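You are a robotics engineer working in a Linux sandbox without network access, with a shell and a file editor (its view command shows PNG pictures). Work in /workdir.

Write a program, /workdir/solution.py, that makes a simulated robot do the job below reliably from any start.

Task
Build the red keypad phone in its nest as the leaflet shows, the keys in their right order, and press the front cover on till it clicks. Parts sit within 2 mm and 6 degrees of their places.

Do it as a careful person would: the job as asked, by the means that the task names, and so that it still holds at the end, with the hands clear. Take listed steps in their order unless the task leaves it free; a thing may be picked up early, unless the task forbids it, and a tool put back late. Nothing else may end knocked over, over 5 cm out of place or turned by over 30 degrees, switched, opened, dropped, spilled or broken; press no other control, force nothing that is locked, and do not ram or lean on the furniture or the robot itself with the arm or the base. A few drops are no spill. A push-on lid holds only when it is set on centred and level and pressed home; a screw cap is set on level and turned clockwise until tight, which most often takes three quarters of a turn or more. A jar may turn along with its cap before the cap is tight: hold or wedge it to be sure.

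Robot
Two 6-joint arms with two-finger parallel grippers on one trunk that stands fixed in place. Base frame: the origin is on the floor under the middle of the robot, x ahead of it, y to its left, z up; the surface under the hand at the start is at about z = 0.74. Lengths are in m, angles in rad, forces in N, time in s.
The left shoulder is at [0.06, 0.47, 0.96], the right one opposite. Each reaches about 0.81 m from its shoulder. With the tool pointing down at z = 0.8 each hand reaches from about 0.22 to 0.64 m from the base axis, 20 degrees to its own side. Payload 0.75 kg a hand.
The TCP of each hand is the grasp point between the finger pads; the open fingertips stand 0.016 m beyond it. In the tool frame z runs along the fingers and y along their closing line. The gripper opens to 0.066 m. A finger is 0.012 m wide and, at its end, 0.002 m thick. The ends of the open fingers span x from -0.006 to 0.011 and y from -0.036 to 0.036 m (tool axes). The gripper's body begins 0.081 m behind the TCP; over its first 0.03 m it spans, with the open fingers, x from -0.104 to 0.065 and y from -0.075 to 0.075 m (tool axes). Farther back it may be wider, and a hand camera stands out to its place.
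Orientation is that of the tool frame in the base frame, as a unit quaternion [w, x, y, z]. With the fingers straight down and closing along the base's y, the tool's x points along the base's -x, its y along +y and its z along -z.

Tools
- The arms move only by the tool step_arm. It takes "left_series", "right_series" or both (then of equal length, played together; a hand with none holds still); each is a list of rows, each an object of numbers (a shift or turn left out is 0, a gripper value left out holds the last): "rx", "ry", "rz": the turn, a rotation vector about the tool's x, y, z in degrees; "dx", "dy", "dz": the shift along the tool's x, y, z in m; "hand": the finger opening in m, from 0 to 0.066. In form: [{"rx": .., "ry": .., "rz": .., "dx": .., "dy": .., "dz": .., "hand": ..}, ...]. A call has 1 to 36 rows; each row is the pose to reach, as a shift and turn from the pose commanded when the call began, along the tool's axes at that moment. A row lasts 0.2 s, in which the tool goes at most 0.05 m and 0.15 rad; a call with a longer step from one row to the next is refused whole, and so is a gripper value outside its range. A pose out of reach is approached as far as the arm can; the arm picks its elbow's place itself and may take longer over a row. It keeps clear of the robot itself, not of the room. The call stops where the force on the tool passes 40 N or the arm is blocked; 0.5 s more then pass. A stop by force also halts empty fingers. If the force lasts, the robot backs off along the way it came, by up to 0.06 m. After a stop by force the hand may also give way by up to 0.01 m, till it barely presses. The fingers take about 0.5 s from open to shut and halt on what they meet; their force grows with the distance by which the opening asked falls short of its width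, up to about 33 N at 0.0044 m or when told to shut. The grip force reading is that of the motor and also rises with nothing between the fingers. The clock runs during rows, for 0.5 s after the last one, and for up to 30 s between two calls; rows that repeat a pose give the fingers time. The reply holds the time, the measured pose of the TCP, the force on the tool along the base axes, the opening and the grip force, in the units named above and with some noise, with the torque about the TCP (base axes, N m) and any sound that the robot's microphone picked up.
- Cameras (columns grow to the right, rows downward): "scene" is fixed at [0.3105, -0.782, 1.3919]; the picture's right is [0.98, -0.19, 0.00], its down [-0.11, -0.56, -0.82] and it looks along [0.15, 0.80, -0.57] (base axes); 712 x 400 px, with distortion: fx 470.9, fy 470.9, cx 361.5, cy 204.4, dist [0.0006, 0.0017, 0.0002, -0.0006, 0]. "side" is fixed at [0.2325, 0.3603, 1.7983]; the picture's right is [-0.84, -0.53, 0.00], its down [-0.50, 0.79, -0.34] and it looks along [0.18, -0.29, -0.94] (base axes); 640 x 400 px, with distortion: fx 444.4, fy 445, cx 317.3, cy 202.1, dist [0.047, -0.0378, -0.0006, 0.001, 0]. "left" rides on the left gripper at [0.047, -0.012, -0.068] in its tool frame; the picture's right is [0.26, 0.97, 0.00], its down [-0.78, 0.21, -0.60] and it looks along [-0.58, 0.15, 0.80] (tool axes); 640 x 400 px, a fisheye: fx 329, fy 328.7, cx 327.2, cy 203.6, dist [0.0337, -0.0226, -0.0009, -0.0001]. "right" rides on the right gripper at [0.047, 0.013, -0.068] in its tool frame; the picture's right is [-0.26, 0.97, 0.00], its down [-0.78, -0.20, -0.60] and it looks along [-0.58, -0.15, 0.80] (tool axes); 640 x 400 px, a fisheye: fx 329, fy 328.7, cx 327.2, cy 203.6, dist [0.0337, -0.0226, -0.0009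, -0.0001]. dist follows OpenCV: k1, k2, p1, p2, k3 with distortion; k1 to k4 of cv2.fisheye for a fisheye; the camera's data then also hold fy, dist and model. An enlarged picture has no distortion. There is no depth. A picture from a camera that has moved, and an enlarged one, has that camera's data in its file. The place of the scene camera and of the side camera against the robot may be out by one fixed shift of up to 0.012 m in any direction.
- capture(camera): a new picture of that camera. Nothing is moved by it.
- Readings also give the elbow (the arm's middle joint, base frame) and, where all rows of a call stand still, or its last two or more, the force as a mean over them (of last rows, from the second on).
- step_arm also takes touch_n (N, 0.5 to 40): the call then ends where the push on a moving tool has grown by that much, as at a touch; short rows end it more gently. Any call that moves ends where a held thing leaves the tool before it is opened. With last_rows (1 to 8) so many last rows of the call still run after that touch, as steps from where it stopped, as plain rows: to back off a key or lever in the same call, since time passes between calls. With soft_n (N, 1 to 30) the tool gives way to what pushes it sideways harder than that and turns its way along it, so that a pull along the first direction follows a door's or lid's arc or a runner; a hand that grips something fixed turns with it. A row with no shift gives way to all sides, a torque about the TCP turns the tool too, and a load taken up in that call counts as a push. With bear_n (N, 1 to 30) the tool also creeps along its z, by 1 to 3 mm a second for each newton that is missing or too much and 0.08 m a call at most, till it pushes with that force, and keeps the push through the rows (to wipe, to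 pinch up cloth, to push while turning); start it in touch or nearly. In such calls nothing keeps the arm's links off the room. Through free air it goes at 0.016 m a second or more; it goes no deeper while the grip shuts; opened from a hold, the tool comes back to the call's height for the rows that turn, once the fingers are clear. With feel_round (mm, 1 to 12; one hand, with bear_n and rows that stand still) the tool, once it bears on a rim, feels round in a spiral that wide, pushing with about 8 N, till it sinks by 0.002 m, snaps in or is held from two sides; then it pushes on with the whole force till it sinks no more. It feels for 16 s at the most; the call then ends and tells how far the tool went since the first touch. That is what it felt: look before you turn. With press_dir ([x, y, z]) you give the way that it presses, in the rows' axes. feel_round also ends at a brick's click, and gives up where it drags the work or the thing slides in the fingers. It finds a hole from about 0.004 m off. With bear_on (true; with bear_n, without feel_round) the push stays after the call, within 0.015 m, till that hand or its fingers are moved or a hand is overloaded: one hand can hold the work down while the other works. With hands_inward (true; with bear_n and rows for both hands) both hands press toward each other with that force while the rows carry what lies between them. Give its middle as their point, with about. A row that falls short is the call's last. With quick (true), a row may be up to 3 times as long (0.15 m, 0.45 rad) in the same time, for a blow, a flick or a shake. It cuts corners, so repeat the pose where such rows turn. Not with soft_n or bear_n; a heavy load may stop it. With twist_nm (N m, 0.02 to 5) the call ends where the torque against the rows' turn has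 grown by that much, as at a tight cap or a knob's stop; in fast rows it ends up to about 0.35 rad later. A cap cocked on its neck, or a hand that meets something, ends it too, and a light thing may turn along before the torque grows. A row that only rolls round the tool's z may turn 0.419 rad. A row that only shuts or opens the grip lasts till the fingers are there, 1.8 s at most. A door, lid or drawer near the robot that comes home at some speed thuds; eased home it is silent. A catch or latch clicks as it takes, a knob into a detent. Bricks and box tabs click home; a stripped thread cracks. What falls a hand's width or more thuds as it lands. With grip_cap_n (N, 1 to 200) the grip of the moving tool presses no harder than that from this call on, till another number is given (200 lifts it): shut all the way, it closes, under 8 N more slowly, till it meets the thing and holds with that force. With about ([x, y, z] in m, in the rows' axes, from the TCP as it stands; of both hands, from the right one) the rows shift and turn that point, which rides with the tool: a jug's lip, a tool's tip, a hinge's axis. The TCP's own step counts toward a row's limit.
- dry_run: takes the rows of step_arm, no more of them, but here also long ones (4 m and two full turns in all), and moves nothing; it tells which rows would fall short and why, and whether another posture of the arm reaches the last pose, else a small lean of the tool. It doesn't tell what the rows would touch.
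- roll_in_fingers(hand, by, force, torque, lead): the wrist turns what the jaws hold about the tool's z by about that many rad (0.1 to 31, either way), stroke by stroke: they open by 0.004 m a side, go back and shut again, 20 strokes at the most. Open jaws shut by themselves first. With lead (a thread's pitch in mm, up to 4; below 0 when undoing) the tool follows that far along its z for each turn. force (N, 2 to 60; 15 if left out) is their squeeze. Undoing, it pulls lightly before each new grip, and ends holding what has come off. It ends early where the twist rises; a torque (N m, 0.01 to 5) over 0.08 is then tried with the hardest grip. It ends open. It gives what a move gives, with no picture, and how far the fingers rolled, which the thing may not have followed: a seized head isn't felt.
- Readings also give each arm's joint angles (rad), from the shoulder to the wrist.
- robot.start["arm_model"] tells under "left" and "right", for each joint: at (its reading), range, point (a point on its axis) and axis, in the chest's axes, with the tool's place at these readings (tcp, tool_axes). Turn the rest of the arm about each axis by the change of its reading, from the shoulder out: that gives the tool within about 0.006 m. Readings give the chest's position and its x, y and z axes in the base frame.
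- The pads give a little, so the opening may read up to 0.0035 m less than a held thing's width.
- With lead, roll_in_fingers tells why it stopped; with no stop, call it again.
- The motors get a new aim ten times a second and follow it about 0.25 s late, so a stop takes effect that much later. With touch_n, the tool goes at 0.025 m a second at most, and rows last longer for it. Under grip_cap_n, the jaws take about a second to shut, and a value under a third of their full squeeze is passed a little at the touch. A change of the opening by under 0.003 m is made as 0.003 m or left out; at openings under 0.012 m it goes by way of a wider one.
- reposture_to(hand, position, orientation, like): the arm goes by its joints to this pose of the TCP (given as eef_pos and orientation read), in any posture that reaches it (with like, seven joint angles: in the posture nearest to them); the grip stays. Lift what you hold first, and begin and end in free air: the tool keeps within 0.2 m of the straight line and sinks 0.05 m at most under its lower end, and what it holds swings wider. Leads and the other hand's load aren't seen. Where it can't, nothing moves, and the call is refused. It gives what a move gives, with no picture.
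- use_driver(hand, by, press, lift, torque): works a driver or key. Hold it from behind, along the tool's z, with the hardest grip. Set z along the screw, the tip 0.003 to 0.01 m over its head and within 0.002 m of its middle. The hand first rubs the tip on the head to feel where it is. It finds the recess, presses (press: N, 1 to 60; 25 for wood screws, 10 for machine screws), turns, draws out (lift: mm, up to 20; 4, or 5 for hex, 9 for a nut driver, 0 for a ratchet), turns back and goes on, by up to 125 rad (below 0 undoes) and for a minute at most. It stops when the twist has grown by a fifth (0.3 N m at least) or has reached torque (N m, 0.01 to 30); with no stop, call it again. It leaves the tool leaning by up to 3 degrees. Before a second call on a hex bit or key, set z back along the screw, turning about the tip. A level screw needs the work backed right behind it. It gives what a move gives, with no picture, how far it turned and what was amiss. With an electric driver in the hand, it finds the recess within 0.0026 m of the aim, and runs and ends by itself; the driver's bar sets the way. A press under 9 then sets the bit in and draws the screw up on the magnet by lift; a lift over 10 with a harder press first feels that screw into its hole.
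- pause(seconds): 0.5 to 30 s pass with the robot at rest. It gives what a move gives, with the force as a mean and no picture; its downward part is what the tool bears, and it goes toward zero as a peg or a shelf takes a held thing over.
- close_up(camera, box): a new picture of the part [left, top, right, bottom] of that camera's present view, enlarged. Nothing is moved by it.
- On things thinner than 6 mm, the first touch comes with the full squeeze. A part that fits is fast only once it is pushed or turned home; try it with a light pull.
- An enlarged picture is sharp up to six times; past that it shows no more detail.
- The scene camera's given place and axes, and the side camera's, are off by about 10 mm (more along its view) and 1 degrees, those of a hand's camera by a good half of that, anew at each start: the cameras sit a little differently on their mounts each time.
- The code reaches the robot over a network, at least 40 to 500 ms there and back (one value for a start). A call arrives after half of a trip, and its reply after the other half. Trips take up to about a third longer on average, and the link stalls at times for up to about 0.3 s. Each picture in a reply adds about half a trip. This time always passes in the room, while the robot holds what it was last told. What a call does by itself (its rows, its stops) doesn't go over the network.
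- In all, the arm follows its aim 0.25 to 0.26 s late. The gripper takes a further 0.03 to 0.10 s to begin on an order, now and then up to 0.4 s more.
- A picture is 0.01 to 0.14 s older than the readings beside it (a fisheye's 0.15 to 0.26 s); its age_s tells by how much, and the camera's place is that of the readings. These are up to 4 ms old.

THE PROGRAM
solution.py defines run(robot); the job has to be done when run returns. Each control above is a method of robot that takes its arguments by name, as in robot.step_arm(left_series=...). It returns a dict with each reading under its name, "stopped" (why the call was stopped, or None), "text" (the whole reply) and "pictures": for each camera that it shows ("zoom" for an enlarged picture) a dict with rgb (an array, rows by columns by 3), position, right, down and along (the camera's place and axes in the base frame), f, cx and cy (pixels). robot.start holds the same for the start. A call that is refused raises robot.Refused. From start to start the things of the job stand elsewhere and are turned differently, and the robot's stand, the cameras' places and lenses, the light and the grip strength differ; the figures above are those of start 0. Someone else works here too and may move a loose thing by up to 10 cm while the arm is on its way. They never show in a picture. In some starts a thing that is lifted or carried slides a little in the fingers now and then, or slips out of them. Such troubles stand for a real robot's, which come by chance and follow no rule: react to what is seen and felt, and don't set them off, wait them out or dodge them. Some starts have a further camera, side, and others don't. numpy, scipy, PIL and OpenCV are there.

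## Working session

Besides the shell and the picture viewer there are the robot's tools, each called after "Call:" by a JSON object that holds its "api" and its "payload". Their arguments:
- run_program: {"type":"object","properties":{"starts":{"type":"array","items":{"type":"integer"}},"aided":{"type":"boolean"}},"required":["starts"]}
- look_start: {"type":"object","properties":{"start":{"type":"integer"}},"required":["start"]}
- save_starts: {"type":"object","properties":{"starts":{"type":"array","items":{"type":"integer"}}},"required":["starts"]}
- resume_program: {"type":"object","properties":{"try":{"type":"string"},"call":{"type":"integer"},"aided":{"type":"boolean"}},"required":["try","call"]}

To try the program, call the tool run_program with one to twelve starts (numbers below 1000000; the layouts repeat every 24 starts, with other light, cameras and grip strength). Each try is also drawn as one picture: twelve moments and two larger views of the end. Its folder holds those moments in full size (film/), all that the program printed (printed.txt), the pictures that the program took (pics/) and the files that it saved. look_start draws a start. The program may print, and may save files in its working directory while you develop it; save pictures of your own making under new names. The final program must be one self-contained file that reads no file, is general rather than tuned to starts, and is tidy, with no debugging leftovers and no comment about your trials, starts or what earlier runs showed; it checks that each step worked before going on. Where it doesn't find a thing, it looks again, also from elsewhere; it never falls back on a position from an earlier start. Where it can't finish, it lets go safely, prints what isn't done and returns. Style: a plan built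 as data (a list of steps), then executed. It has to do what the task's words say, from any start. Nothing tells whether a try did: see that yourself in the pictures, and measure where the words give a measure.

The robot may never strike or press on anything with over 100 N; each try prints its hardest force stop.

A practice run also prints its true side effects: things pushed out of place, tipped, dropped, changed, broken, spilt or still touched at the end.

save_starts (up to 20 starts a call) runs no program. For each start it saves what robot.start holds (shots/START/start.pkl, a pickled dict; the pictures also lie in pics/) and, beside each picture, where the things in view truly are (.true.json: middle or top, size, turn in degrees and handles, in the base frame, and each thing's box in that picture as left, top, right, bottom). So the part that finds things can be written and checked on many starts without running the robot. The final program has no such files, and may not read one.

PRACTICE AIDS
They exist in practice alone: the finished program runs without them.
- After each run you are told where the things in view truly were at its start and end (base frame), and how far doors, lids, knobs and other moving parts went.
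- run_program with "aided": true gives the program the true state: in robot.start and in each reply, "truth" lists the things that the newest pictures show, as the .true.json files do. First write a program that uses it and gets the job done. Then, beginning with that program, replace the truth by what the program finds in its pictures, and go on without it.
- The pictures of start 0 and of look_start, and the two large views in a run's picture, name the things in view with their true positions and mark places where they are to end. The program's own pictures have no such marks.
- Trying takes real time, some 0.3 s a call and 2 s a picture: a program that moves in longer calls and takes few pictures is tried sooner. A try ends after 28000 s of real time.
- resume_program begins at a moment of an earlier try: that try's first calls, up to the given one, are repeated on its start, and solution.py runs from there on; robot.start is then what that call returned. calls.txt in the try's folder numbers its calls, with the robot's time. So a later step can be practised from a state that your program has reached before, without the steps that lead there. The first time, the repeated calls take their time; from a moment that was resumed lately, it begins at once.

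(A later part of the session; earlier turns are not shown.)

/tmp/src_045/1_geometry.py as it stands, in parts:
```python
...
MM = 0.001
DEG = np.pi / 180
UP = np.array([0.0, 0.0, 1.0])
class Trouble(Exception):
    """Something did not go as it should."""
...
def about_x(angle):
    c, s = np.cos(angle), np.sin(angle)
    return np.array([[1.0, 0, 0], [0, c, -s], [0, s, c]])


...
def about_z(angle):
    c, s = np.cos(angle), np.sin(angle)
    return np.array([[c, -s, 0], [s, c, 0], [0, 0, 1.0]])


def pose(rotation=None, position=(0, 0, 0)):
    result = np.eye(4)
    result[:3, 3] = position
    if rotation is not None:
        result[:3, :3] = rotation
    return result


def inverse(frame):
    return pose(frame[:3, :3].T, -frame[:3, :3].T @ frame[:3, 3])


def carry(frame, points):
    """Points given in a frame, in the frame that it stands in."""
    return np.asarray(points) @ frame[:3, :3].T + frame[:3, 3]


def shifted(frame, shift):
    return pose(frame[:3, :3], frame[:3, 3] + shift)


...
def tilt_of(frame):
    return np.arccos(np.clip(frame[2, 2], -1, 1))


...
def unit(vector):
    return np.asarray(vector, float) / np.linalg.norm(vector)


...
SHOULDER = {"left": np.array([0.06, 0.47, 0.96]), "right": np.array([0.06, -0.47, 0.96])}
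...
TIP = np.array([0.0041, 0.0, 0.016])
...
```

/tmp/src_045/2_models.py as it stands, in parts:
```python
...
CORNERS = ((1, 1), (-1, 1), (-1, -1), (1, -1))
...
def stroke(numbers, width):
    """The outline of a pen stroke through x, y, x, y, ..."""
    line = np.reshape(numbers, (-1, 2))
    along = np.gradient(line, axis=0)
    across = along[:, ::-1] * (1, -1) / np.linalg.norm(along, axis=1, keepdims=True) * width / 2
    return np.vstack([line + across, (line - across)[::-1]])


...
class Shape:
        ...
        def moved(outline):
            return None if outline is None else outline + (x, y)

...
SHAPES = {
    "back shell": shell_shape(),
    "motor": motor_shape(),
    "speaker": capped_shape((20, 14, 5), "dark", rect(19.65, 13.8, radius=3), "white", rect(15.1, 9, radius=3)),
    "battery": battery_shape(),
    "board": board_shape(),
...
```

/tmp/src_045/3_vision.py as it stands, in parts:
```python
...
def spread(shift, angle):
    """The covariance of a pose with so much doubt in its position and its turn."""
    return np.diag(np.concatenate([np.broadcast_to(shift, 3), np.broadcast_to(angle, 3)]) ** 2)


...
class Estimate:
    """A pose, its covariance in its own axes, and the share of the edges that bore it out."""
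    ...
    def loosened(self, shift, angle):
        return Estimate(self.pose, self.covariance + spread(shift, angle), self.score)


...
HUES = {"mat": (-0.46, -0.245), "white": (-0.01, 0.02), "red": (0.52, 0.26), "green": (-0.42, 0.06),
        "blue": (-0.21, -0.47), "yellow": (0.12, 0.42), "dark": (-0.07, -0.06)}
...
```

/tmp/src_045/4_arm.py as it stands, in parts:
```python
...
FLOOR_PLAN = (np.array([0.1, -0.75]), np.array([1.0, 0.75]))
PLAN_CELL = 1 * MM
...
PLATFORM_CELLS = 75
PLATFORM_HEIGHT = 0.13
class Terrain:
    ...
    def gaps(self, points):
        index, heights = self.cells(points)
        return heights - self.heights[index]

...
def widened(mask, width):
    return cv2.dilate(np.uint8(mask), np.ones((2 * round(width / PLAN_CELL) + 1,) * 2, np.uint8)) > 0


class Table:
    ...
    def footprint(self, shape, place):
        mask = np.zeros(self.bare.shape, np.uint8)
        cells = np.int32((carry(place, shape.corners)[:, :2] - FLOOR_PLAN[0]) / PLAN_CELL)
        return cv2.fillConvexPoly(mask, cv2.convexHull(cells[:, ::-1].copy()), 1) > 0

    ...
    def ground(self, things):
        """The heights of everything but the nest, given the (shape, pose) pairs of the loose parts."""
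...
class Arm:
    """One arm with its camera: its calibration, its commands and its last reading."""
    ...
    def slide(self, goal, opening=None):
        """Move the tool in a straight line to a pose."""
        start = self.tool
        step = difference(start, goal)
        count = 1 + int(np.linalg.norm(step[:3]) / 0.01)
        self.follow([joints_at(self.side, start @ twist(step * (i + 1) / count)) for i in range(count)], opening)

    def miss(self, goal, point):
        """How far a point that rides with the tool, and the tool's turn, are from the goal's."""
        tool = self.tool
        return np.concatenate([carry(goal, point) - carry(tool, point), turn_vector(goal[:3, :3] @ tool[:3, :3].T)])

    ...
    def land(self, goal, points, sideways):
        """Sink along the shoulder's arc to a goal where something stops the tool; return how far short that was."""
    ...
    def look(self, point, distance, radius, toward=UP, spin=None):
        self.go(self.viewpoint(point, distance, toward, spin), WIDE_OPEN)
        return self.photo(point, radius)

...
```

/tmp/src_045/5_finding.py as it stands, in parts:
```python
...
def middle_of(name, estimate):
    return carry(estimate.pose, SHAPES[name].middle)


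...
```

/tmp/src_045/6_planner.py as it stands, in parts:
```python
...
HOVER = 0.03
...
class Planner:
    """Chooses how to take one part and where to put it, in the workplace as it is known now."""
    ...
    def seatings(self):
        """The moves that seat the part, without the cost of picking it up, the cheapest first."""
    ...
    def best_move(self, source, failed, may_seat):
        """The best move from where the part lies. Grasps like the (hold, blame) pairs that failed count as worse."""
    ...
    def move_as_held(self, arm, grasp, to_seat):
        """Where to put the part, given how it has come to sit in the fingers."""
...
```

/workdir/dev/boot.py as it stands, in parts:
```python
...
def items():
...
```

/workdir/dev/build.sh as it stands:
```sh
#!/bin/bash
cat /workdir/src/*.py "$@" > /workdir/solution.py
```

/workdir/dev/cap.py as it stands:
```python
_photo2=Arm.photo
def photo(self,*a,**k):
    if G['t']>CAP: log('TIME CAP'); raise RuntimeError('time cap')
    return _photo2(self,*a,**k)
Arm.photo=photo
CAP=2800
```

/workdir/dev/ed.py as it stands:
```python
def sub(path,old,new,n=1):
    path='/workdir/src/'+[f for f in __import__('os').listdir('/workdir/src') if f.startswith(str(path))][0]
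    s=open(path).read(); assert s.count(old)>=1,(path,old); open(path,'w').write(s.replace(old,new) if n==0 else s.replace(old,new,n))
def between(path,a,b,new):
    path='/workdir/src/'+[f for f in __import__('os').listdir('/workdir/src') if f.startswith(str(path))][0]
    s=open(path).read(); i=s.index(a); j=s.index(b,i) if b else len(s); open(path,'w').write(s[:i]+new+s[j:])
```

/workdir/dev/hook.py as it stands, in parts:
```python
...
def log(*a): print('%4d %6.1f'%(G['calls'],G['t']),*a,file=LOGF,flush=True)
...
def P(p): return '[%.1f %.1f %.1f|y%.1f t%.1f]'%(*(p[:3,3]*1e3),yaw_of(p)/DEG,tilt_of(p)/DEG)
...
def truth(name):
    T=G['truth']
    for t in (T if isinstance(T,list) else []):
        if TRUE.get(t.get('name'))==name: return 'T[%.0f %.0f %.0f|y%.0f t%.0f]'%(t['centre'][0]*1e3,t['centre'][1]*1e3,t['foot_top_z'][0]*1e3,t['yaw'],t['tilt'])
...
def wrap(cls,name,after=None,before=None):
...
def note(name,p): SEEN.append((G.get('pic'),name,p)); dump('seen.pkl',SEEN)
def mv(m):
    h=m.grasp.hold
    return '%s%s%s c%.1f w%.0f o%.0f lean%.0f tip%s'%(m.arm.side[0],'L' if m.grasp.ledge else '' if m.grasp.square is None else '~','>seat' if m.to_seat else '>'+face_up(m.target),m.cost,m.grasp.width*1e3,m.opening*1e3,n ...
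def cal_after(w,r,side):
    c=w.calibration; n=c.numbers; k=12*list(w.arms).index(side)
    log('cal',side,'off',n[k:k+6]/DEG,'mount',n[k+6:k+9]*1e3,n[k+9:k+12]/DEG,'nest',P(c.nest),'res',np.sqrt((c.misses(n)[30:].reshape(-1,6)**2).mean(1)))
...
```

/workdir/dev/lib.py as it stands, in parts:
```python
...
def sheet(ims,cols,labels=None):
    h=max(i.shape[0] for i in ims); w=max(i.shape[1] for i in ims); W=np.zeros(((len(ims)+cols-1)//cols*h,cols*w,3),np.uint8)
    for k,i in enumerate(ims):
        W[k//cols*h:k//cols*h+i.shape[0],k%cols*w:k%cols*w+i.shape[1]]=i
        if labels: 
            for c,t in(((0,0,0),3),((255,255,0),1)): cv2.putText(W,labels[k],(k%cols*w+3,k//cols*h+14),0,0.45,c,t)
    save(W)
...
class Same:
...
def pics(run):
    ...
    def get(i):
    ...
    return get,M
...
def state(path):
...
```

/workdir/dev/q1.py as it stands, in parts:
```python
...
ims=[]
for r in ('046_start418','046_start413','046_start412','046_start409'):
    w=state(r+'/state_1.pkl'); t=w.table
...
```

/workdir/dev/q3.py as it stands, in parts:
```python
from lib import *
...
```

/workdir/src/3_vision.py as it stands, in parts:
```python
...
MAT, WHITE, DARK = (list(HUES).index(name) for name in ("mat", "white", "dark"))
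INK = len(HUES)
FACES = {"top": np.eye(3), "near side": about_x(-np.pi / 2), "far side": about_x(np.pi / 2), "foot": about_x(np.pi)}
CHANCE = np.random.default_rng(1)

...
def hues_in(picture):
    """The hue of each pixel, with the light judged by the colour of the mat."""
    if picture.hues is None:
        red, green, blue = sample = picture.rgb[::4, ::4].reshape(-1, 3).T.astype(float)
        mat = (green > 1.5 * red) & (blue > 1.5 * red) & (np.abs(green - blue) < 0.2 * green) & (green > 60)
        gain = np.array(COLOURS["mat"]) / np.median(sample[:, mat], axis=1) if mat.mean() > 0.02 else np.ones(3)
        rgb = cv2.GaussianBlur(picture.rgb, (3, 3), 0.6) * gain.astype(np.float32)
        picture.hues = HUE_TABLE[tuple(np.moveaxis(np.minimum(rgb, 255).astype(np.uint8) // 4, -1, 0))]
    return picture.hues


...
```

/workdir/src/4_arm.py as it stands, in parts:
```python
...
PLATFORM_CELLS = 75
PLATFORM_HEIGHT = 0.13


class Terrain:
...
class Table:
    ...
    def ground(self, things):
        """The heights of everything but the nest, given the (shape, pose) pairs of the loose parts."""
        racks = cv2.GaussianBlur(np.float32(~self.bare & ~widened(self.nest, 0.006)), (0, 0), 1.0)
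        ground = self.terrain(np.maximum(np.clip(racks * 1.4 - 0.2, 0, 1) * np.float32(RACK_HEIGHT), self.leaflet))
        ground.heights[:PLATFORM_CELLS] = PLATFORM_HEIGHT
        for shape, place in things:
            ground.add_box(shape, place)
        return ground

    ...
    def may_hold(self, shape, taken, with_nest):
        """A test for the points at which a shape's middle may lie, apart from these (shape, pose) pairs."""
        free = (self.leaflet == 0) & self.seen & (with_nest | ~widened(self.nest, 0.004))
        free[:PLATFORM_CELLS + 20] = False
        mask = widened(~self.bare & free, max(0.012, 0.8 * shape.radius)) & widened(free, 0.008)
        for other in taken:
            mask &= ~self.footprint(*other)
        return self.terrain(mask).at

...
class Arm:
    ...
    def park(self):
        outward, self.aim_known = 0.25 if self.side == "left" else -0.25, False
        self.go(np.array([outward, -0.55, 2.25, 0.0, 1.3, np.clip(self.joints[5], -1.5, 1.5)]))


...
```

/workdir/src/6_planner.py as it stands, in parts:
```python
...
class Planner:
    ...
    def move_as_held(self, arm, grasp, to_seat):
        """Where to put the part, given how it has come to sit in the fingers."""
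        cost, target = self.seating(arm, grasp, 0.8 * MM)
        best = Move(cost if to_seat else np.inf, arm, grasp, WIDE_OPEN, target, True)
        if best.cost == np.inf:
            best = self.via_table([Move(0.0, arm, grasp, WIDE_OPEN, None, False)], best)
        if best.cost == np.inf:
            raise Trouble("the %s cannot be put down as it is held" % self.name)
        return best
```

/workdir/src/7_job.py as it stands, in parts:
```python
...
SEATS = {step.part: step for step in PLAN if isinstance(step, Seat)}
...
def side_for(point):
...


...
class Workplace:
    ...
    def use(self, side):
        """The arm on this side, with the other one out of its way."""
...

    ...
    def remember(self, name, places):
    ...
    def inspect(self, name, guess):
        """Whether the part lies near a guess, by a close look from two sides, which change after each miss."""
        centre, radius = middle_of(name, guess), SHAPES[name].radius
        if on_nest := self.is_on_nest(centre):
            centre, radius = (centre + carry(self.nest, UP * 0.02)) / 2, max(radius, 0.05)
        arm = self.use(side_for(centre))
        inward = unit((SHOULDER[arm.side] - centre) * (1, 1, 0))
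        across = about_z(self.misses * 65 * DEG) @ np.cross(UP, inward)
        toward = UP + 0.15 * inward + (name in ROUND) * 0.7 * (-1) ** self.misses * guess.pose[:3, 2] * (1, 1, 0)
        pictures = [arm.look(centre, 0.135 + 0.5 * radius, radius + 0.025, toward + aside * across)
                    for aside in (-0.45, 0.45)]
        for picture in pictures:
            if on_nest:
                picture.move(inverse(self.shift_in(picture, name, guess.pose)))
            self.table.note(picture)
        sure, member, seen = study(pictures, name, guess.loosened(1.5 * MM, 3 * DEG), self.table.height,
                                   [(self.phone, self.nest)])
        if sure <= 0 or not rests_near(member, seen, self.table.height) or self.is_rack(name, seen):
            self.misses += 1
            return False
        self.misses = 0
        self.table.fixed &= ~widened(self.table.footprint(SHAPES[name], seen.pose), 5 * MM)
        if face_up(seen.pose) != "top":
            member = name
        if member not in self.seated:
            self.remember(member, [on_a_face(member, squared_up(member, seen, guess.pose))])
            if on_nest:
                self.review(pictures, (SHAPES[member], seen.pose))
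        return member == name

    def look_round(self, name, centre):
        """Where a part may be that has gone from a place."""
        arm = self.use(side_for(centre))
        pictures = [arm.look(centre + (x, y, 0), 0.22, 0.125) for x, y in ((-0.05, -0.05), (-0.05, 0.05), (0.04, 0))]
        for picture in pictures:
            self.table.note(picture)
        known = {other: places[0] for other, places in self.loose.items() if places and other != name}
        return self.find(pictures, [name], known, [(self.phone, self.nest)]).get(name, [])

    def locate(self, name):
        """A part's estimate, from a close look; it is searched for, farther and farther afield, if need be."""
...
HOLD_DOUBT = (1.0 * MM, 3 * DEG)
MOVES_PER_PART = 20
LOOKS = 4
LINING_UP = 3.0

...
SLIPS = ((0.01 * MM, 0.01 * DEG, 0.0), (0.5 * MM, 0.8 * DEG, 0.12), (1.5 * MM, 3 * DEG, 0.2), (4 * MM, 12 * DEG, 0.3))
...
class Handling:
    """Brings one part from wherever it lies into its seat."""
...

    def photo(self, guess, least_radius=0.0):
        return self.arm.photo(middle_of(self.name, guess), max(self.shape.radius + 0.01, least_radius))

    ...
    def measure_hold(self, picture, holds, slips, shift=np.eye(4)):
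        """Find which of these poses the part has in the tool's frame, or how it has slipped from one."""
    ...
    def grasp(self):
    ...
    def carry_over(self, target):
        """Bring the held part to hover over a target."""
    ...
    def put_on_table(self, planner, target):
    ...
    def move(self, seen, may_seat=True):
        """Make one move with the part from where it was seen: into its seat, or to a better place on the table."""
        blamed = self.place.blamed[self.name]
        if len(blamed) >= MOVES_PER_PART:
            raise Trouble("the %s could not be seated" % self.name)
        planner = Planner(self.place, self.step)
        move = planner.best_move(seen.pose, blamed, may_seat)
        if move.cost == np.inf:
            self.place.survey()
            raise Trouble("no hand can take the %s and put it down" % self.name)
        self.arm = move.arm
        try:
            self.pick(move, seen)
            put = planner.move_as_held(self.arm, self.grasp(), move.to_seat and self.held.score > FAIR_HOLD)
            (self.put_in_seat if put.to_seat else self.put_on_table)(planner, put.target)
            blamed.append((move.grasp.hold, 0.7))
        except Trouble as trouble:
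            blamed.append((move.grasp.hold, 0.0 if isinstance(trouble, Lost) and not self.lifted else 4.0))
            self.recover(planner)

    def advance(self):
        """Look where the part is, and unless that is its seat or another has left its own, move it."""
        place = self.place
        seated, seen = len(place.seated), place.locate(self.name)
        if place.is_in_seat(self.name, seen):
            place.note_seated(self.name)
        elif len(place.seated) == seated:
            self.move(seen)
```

```bash
cd /workdir/dev; export OMP_NUM_THREADS=1 OPENBLAS_NUM_THREADS=1; cp -r ../src /tmp/src_046; python - <<'E'
from ed import *
sub(3,'''        rgb = cv2.GaussianBlur(picture.rgb, (3, 3), 0.6) * gain.astype(np.float32)
''','''        rgb = cv2.GaussianBlur(picture.rgb, (3, 3), 0.6)
        rgb = rgb * np.where(rgb > GLARE, gain.max(), gain).astype(np.float32)
''')
sub(3,'''INK = len(HUES)
''','''INK = len(HUES)
GLARE = 250
''')
sub(4,'''PLATFORM_HEIGHT = 0.13
''','''PLATFORM_HEIGHT = 0.13
NEAREST_WALL = 0.63
''')
sub(4,'''        ground.heights[:PLATFORM_CELLS] = PLATFORM_HEIGHT
''','''        ground.heights[:PLATFORM_CELLS] = PLATFORM_HEIGHT
        mat_end = np.flatnonzero(self.once_bare.sum(axis=0) > 20).max(initial=0)
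        ground.heights[:, max(mat_end, round((NEAREST_WALL - FLOOR_PLAN[0][1]) / PLAN_CELL)):] = 1.0
''')
sub(4,'''        free = (self.leaflet == 0) & self.seen & (with_nest | ~widened(self.nest, 0.004))
''','''        mat = cv2.fillConvexPoly(np.zeros(self.bare.shape, np.uint8),
                                 cv2.convexHull(cv2.findNonZero(np.uint8(self.once_bare))), 1) > 0
        free = (self.leaflet == 0) & self.seen & ~widened(~mat, 0.02) & (with_nest | ~widened(self.nest, 0.004))
''')
sub(4,'0.25 if self.side == "left" else -0.25, False','0.1 if self.side == "left" else -0.1, False')
sub(6,'''        if best.cost == np.inf:
            raise Trouble("the %s cannot be put down as it is held" % self.name)
        return best
''','''        if best.cost == np.inf:
            raise Trouble("the %s cannot be put down as it is held" % self.name)
        return best


# ---------------------------------------------------------------- planning to rake a far part nearer

RAKE = "front cover"
EASY_REACH = 0.69
PULLS = np.arange(0, 0.06, 2 * MM)
RAKE_DIPS = np.array([10, 16, 24]) * DEG


def from_shoulder(point):
    """The level way to a point from the nearer shoulder."""
    return min(((point - shoulder) * (1, 1, 0) for shoulder in SHOULDER.values()), key=np.linalg.norm)


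def outline_of(shape):
    """Points round the foot of a shape's box."""
    corners = np.array([(x, y, -1) for x, y in CORNERS]) * shape.size / 2 + shape.middle
    return np.vstack([corners + (np.roll(corners, -1, 0) - corners) * share for share in np.arange(0, 1, 0.1)])


class RakePlanner(Planner):
    """Chooses how to hold the cover so that one end of it can be set down behind a part, to draw that nearer."""

    def __init__(self, place, name, source):
        super().__init__(place, SEATS[RAKE])
        table, shape = place.table, SHAPES[name]
        self.terrains[0] = table.ground([thing for thing in self.others if thing[0] is not shape])
        self.terrains[0].heights[widened(table.footprint(shape, source), 6 * MM) & (table.leaflet == 0)] = 0
        self.far_outline = carry(source, outline_of(shape)) * (1, 1, 0) + UP * table.height
        self.rise, self.seats = 0.0, sorted(self.strokes(), key=lambda stroke: stroke[0])[:60]

    def pull_from(self, start):
        """How the part can be drawn toward the rake's high end, short of other things."""
        way = unit(start[:3, 1] * (1, 1, 0)) * np.sign(start[2, 1])
        free = itertools.takewhile(lambda pull: self.gaps(self.far_outline + way * pull).min() > -3 * MM, PULLS)
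        return way * max(max(free, default=0.0) - 6 * MM, 0)

    def strokes(self):
        """The poses in which the rake may be set down, with what speaks against each."""
        middle, rim = self.far_outline.mean(axis=0), outline_of(self.shape) * (0.93, 1, 1)
        outward = from_shoulder(middle)
        for veer, aside, dip, end in itertools.product(range(-48, 49, 12), (0, -0.01, 0.01), RAKE_DIPS, (1, -1)):
            heading = about_z(np.arctan2(outward[1], outward[0]) + (veer - 90) * DEG)
            behind = ((self.far_outline - middle) @ heading[:, 1]).max() + 7 * MM
            rotation = heading @ about_x(-dip) @ about_z((end < 0) * np.pi)
            start = pose(rotation, middle + heading @ (aside, behind, 0) - rotation[:, 1] * end * self.shape.size[1] / 2)
            pull = self.pull_from(start)
            gain = np.linalg.norm(outward) - np.linalg.norm(from_shoulder(middle + pull)) - 6 * MM
            room = min(self.gaps(carry(start, rim) + pull * share).min() for share in np.linspace(0, 1, 6))
            if gain > 4 * MM and room > -2 * MM:
                yield 300 * (PULLS[-1] - gain) + 100 * abs(aside) + 0.02 * abs(veer), start

    def seating(self, arm, grasp, slack=0.0):
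        is_by_an_end = abs(carry(grasp.hold, TIP)[1]) > 0.2 * self.shape.size[1]
        return super().seating(arm, grasp, slack) if is_by_an_end else (np.inf, self.seat)
''')
sub(7,'''        planner = Planner(self.place, self.step)
        move = planner.best_move(seen.pose, blamed, may_seat)
        if move.cost == np.inf:
''','''        planner = self.planner()
        move = planner.best_move(seen.pose, blamed, may_seat)
        is_far = self.name != RAKE and np.linalg.norm(from_shoulder(middle_of(self.name, seen))) > EASY_REACH
        if is_far and (move.cost == np.inf or sum(blame for _, blame in blamed) > MOST_BLAME):
            raking = Raking(self.place, self.name, seen)
            if raking.planner().seats:
                return raking.move(self.place.locate(RAKE))
        if move.cost == np.inf:
''')
sub(7,'''    def photo(self, guess, least_radius=0.0):
''','''    def planner(self):
        return Planner(self.place, self.step)

    def photo(self, guess, least_radius=0.0):
''')
sub(7,'''MOVES_PER_PART = 20
''','''MOVES_PER_PART = 20
MOST_BLAME = 14
''')
sub(7,'''        elif len(place.seated) == seated:
            self.move(seen)
''','''        elif len(place.seated) == seated:
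            self.move(seen)


class Raking(Handling):
    """Takes the cover, draws a part that lies too far away nearer with it, and lays it down again."""

    def __init__(self, place, name, seen):
        super().__init__(place, SEATS[RAKE])
        self.far_name, self.far_seen = name, seen

    def planner(self):
        return RakePlanner(self.place, self.far_name, self.far_seen.pose)

    def put_in_seat(self, planner, target):
        arm, pull = self.arm, planner.pull_from(target)
        self.carry_over(target)
        arm.land(shifted(target @ inverse(self.held.pose), -UP * MM), arm.load, 2.5 * MM)
        arm.slide(shifted(arm.tool, pull - UP * 2 * MM))
        for way in (6 * MM * (UP - unit(pull)), UP * HOVER):
            arm.slide(shifted(arm.tool, way))
        drawn = self.far_seen.moved(pose(None, pull - 6 * MM * unit(pull))).loosened(5 * MM, 15 * DEG)
        self.place.remember(self.far_name, [drawn])
        self.measure_hold(self.photo(self.held.moved(arm.tool)), [self.held.pose], SLIPS[1:])
        usual = super().planner()
        self.put_on_table(usual, usual.move_as_held(arm, self.grasp(), False).target)
''')
# looks that fail count as misses
sub(7,'''        pictures = [arm.look(centre, 0.135 + 0.5 * radius, radius + 0.025, toward + aside * across)
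                    for aside in (-0.45, 0.45)]
''','''        try:
            pictures = [arm.look(centre, 0.135 + 0.5 * radius, radius + 0.025, toward + aside * across)
                        for aside in (-0.45, 0.45)]
        except Trouble:
            self.misses += 1
            return False
''')
sub(7,'''        pictures = [arm.look(centre + (x, y, 0), 0.22, 0.125) for x, y in ((-0.05, -0.05), (-0.05, 0.05), (0.04, 0))]
        for picture in pictures:
            self.table.note(picture)
''','''        for x, y in ((-0.05, -0.05), (-0.05, 0.05), (0.04, 0)):
            with contextlib.suppress(Trouble):
                pictures.append(arm.look(centre + (x, y, 0), 0.22, 0.125))
                self.table.note(pictures[-1])
''')
sub(7,'''        arm = self.use(side_for(centre))
        for x, y in''','''        arm, pictures = self.use(side_for(centre)), []
        for x, y in''')
E
cat > q5.py <<'E'
from lib import *
src=open('hook.py').read(); exec(src[src.index('def mv(m)'):src.index('def cal_after')])
ims=[]
for run,k,name,p in(('046_start409',6,'display',pose(about_z(-86.2*DEG),[0.6895,-0.0413,0.7439])),('046_start410',11,'row 789',pose(about_z(-78.8*DEG),[0.669,-0.0308,0.7395]))):
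    w=state('%s/state_%d.pkl'%(run,k)); t=w.table; sh=SHAPES[name]
    t.bare|=widened(t.footprint(sh,w.loose[name][0].pose),5*MM)&(t.leaflet==0) if name!='display' else False
    t.bare&=~widened(t.footprint(sh,p),2*MM); w.remember(name,[Estimate(p,spread(MM,DEG))])
    t0=time.time(); pl=RakePlanner(w,name,p); print(len(pl.seats),[(round(c,1),P(s),np.round(pl.pull_from(s)*1e3)) for c,s in pl.seats[:60:12]],time.time()-t0)
    print([mv(m) for m in pl.seatings[:3]],len(pl.seatings),time.time()-t0)
    m=pl.best_move(w.loose[RAKE][0].pose,[],True); print(mv(m),time.time()-t0)
    s=pl.seatings[0].target; pull=pl.pull_from(s)
    h=pl.terrains[0].heights; im=np.uint8(np.clip(h/0.02,0,1)[...,None]*np.ones(3)*200); im[t.nest]=(100,100,255)
    for shp,q,c in((sh,p,(0,255,0)),(sh,shifted(p,pull),(0,150,0)),(pl.shape,s,(255,0,0)),(pl.shape,shifted(s,pull),(150,0,0))):
        cv2.polylines(im,[np.int32((carry(q,outline_of(shp)[:4])[:,:2]-FLOOR_PLAN[0])/PLAN_CELL)[:,::-1].copy()],True,c,1)
    ims.append(cv2.resize(im[400:700,500:850][::-1,::-1],None,fx=1.7,fy=1.7))
    q=shifted(p,pull-6*MM*unit(pull)); t.bare|=widened(t.footprint(sh,p),3*MM); t.bare&=~t.footprint(sh,q); w.remember(name,[Estimate(q,spread(MM,DEG))])
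    m=Planner(w,SEATS[name]).best_move(q,[],True); print('then',np.linalg.norm(from_shoulder(q[:3,3])),mv(m) if m.arm else None)
sheet(ims,2)
E
python q5.py; python q3.py | tail -22 | head -3
```

```text
18 [(np.float64(9.4), '[654.7 -30.2 754.4|y-91.7 t10.0]', array([-48.,   1.,   0.])), (np.float64(12.9), '[661.3 -24.1 754.4|y-103.7 t10.0]', array([-41.,  10.,   0.]))] 0.15567493438720703
       [0.  , 0.  , 0.  , 0.  , 0.  , 0.  ],
       [0.  , 0.  , 0.  , 0.07, 0.  , 0.  ],
       [0.  , 0.  , 0.  , 0.  , 0.07, 0.  ],Traceback (most recent call last):
  File "/workdir/dev/q5.py", line 9, in <module>
    print([mv(m) for m in pl.seatings[:3]],len(pl.seatings),time.time()-t0)
                          ^^^^^^^^^^^
    val = self.func(instance)
  File "/workdir/src/6_planner.py", line 255, in seatings
    raise Trouble("no arm reaches the seat of the %s" % self.name)
lib.Trouble: no arm reaches the seat of the front cover
```

```bash
cd /workdir/dev; export OMP_NUM_THREADS=1 OPENBLAS_NUM_THREADS=1; python - <<'E'
s=open('q5.py').read()
a=s.index("    t.bare|=widened(t.footprint(sh,w.loose"); b=s.index("    t0=time.time()")
s=s[:a]+"    get,M=pics(run); [t.note(get(i)) for i in (range(93,100) if name=='display' else range(170,177))]; w.remember(name,[Estimate(p,spread(MM,DEG))])\n"+s[b:]
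s=s.replace("pl.seats[:60:12]","pl.seats[:60:6]")
open('q5.py','w').write(s)
E
python q5.py; python q3.py | grep -A1 '^True' | cut -c1-200
```

```text
60 [(np.float64(7.5), '[680.5 -66.3 760.8|y-19.7 t16.0]', array([-18., -49.,   0.])), (np.float64(8.4), '[658.8 -40.4 768.9|y-91.7 t24.0]', array([-48.,   1.,   0.])), (np.float64(8.5), '[672.1 -60.1 768.9|y-19.7 t24.0]', array([-18., -49.,   0.])), (np.float64(9.4), '[656.2 -30.3 760.8|y-91.7 t16.0]', array([-48.,   1.,   0.])), (np.float64(10.0), '[685.6 -69.7 760.8|y-7.7 t16.0]', array([ -7., -52.,   0.])), (np.float64(11.4), '[666.7 -59.1 754.4|y-31.7 t10.0]', array([-18., -29.,   0.])), (np.float64(11.5), '[656.7 -47.2 760.8|y-79.7 t16.0]', array([-30.,  -5.,   0.])), (np.float64(11.9), '[660.3 -34.2 760.8|y-103.7 t16.0]', array([-41.,  10.,   0.])), (np.float64(12.5), '[654.9 -37.4 760.8|y-79.7 t16.0]', array([-30.,  -5.,   0.])), (np.float64(12.5), '[661.4 -56.6 768.9|y-79.7 t24.0]', array([-30.,  -5.,   0.]))] 0.22320151329040527
['r>seat c15.6 w56 o66 lean45 tip[ 0.   54.    3.54] tool tilt 35 [666.7 -59.1 754.4|y148.3 t10.0]', 'r>seat c15.6 w56 o66 lean45 tip[ -0.   -54.     3.54] tool tilt 35 [666.7 -59.1 754.4|y-31.7 t10.0]', 'r>seat c15.9 w56 o66 lean45 tip[ 0.   53.46  5.54] tool tilt 35 [666.7 -59.1 754.4|y148.3 t10.0]'] 72 7.344629526138306
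r>seat c19.8 w56 o66 lean40 tip[ -0.   -53.75   5.21] tool tilt 30 [666.7 -59.1 754.4|y-31.7 t10.0] 7.377150774002075
then 0.7361215529747954 None
60 [(np.float64(8.4), '[658.8 -61.7 757.3|y-18.2 t16.0]', array([-15., -46.,   0.])), (np.float64(9.4), '[649.3 -58.6 757.3|y-18.2 t16.0]', array([-15., -46.,   0.])), (np.float64(10.0), '[665.9 -59.4 765.4|y-6.2 t24.0]', array([ -6., -52.,   0.])), (np.float64(10.4), '[653.3 -57.8 765.4|y-30.2 t24.0]', array([-17., -29.,   0.])), (np.float64(11.0), '[656.0 -58.3 765.4|y-6.2 t24.0]', array([ -6., -52.,   0.])), (np.float64(11.0), '[675.8 -60.4 765.4|y-6.2 t24.0]', array([ -6., -52.,   0.])), (np.float64(11.3), '[627.8 -30.7 765.4|y-90.2 t24.0]', array([-36.,   0.,   0.])), (np.float64(11.4), '[644.6 -52.8 765.4|y-30.2 t24.0]', array([-17., -29.,   0.])), (np.float64(11.6), '[624.9 -39.3 757.3|y-66.2 t16.0]', array([-27., -12.,   0.])), (np.float64(11.6), '[635.7 -56.4 765.4|y-66.2 t24.0]', array([-27., -12.,   0.]))] 0.23299455642700195
['r>seat c13.5 w56 o66 lean45 tip[ 0.   54.    3.54] tool tilt 35 [651.0 -61.7 751.0|y149.8 t10.0]', 'r>seat c13.5 w56 o66 lean45 tip[ -0.   -54.     3.54] tool tilt 35 [651.0 -61.7 751.0|y-30.2 t10.0]', 'r>seat c13.7 w56 o66 lean45 tip[ -0.   -53.46   5.54] tool tilt 35 [651.0 -61.7 751.0|y-30.2 t10.0]'] 214 7.5575196743011475
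r>seat c16.2 w56 o66 lean40 tip[ 0.   53.75  5.21] tool tilt 30 [651.0 -61.7 751.0|y149.8 t10.0] 7.577958822250366
then 0.7253614138425354 r~>top c27.9 w9 o50 lean-41 tip[4.81 1.48 6.53] tool tilt 43 [350.0 20.0 740.2|y-120.0 t0.0]
True [Estimate(pose=array([[ 0.05,  1.  ,  0.02,  0.63],
       [-1.  ,  0.05, -0.03,  0.13],
```

```bash
cd /workdir/dev; export OMP_NUM_THREADS=1 OPENBLAS_NUM_THREADS=1; python - <<'E'
from ed import *
sub(6,'RAKE_DIPS = np.array([10, 16, 24]) * DEG','RAKE_DIPS = np.array([7, 11, 17]) * DEG')
sub(6,'key=lambda stroke: stroke[0])[:60]','key=lambda stroke: stroke[0])[:80]')
sub(6,'''yield 300 * (PULLS[-1] - gain) + 100 * abs(aside) + 0.02 * abs(veer), start''','''yield 300 * (PULLS[-1] - gain) + 100 * abs(aside) + 0.02 * abs(veer) + 0.5 / dip, start''')
E
cat > x13.py <<'E'
def reach(name,seen): return np.linalg.norm(from_shoulder(middle_of(name,seen)))
wrap(Raking,'put_in_seat',None,lambda h,pl,t:log(' > RAKE',h.far_name,P(h.far_seen.pose),'pull',pl.pull_from(t)*1e3,truth(h.far_name)))
_slide=Arm.slide
def slide(a,goal,*x):
    _slide(a,goal,*x)
    if sys._getframe(1).f_code.co_qualname.startswith('Raking'):
        log('  slid miss',a.miss(goal,TIP)*np.repeat([1e3,1/DEG],3),'F',a.reply[a.side+'_force']); a.photo(carry(a.tool,a.load).mean(0),0.09); log('  pic',G['pic'],truth(G['far']),truth(RAKE))
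Arm.slide=slide
def work(place):
    global EASY_REACH
    names=[n for n,l in place.loose.items() if l and n!=RAKE and SHAPES[n].radius<0.045 and (n=='display' or l[0].pose[2,3]<place.table.height+0.006 and tilt_of(l[0].pose)<10*DEG)]
    name=max(names,key=lambda n:reach(n,place.loose[n][0])+0.006*(n=='row 789')-0.1*(n=='display' and reach(n,place.loose[n][0])<0.71)); G['far']=name
    seen=place.locate(name); r0=reach(name,seen); log('FAR',name,'%.3f'%r0)
    if r0<0.74: EASY_REACH=r0-0.012; place.blamed[name].append((np.eye(4),20))
    for k in range(5):
        n=len(place.blamed[name]); Handling(place,SEATS[name]).move(seen,False)
        seen=place.locate(name); log('NOW',name,'%.3f'%reach(name,seen),truth(name))
        if len(place.blamed[name])>n or (r0<0.74 and reach(name,seen)<EASY_REACH): break
    place.locate(RAKE)
E
./build.sh hook.py cap.py x13.py; python q5.py | cut -c1-260 | grep -v '^80'
```

```text
72 [(np.float64(9.2), '[680.6 -66.0 761.8|y-19.7 t17.0]', array([-18., -49.,   0.])), (np.float64(11.0), '[654.6 -40.2 755.5|y-91.7 t11.0]', array([-48.,   1.,   0.])), (np.float64(12.0), '[654.9 -30.2 755.5|y-91.7 t11.0]', array([-48.,   1.,   0.])), (np.floa
['r>seat c18.4 w56 o66 lean45 tip[ 0.   54.    3.54] tool tilt 34 [655.4 -47.5 755.5|y100.3 t11.0]', 'r>seat c18.4 w56 o66 lean45 tip[ -0.   -54.     3.54] tool tilt 34 [655.4 -47.5 755.5|y-79.7 t11.0]', 'r>seat c18.8 w56 o66 lean45 tip[ -0.   -53.46   5.54] t
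r>seat c22.1 w56 o66 lean40 tip[ -0.   -53.75   5.21] tool tilt 33 [666.5 -59.5 751.2|y-31.7 t7.0] 9.42033314704895
then 0.7397520419055628 None
['r>seat c15.0 w56 o66 lean45 tip[ -0.   -54.     3.54] tool tilt 28 [629.3 -48.3 758.3|y-66.2 t17.0]', 'r>seat c15.0 w56 o66 lean45 tip[ 0.   54.    3.54] tool tilt 28 [629.3 -48.3 758.3|y113.8 t17.0]', 'r>seat c15.3 w56 o66 lean45 tip[ -0.   -53.46   5.54] t
r>seat c18.2 w56 o66 lean40 tip[ 0.   53.75  5.21] tool tilt 23 [629.3 -48.3 758.3|y113.8 t17.0] 10.326572895050049
then 0.7273928498413578 r~>top c29.2 w9 o50 lean41 tip[-1.75  1.82  7.26] tool tilt 29 [349.3 20.4 741.4|y-120.0 t15.0]
```

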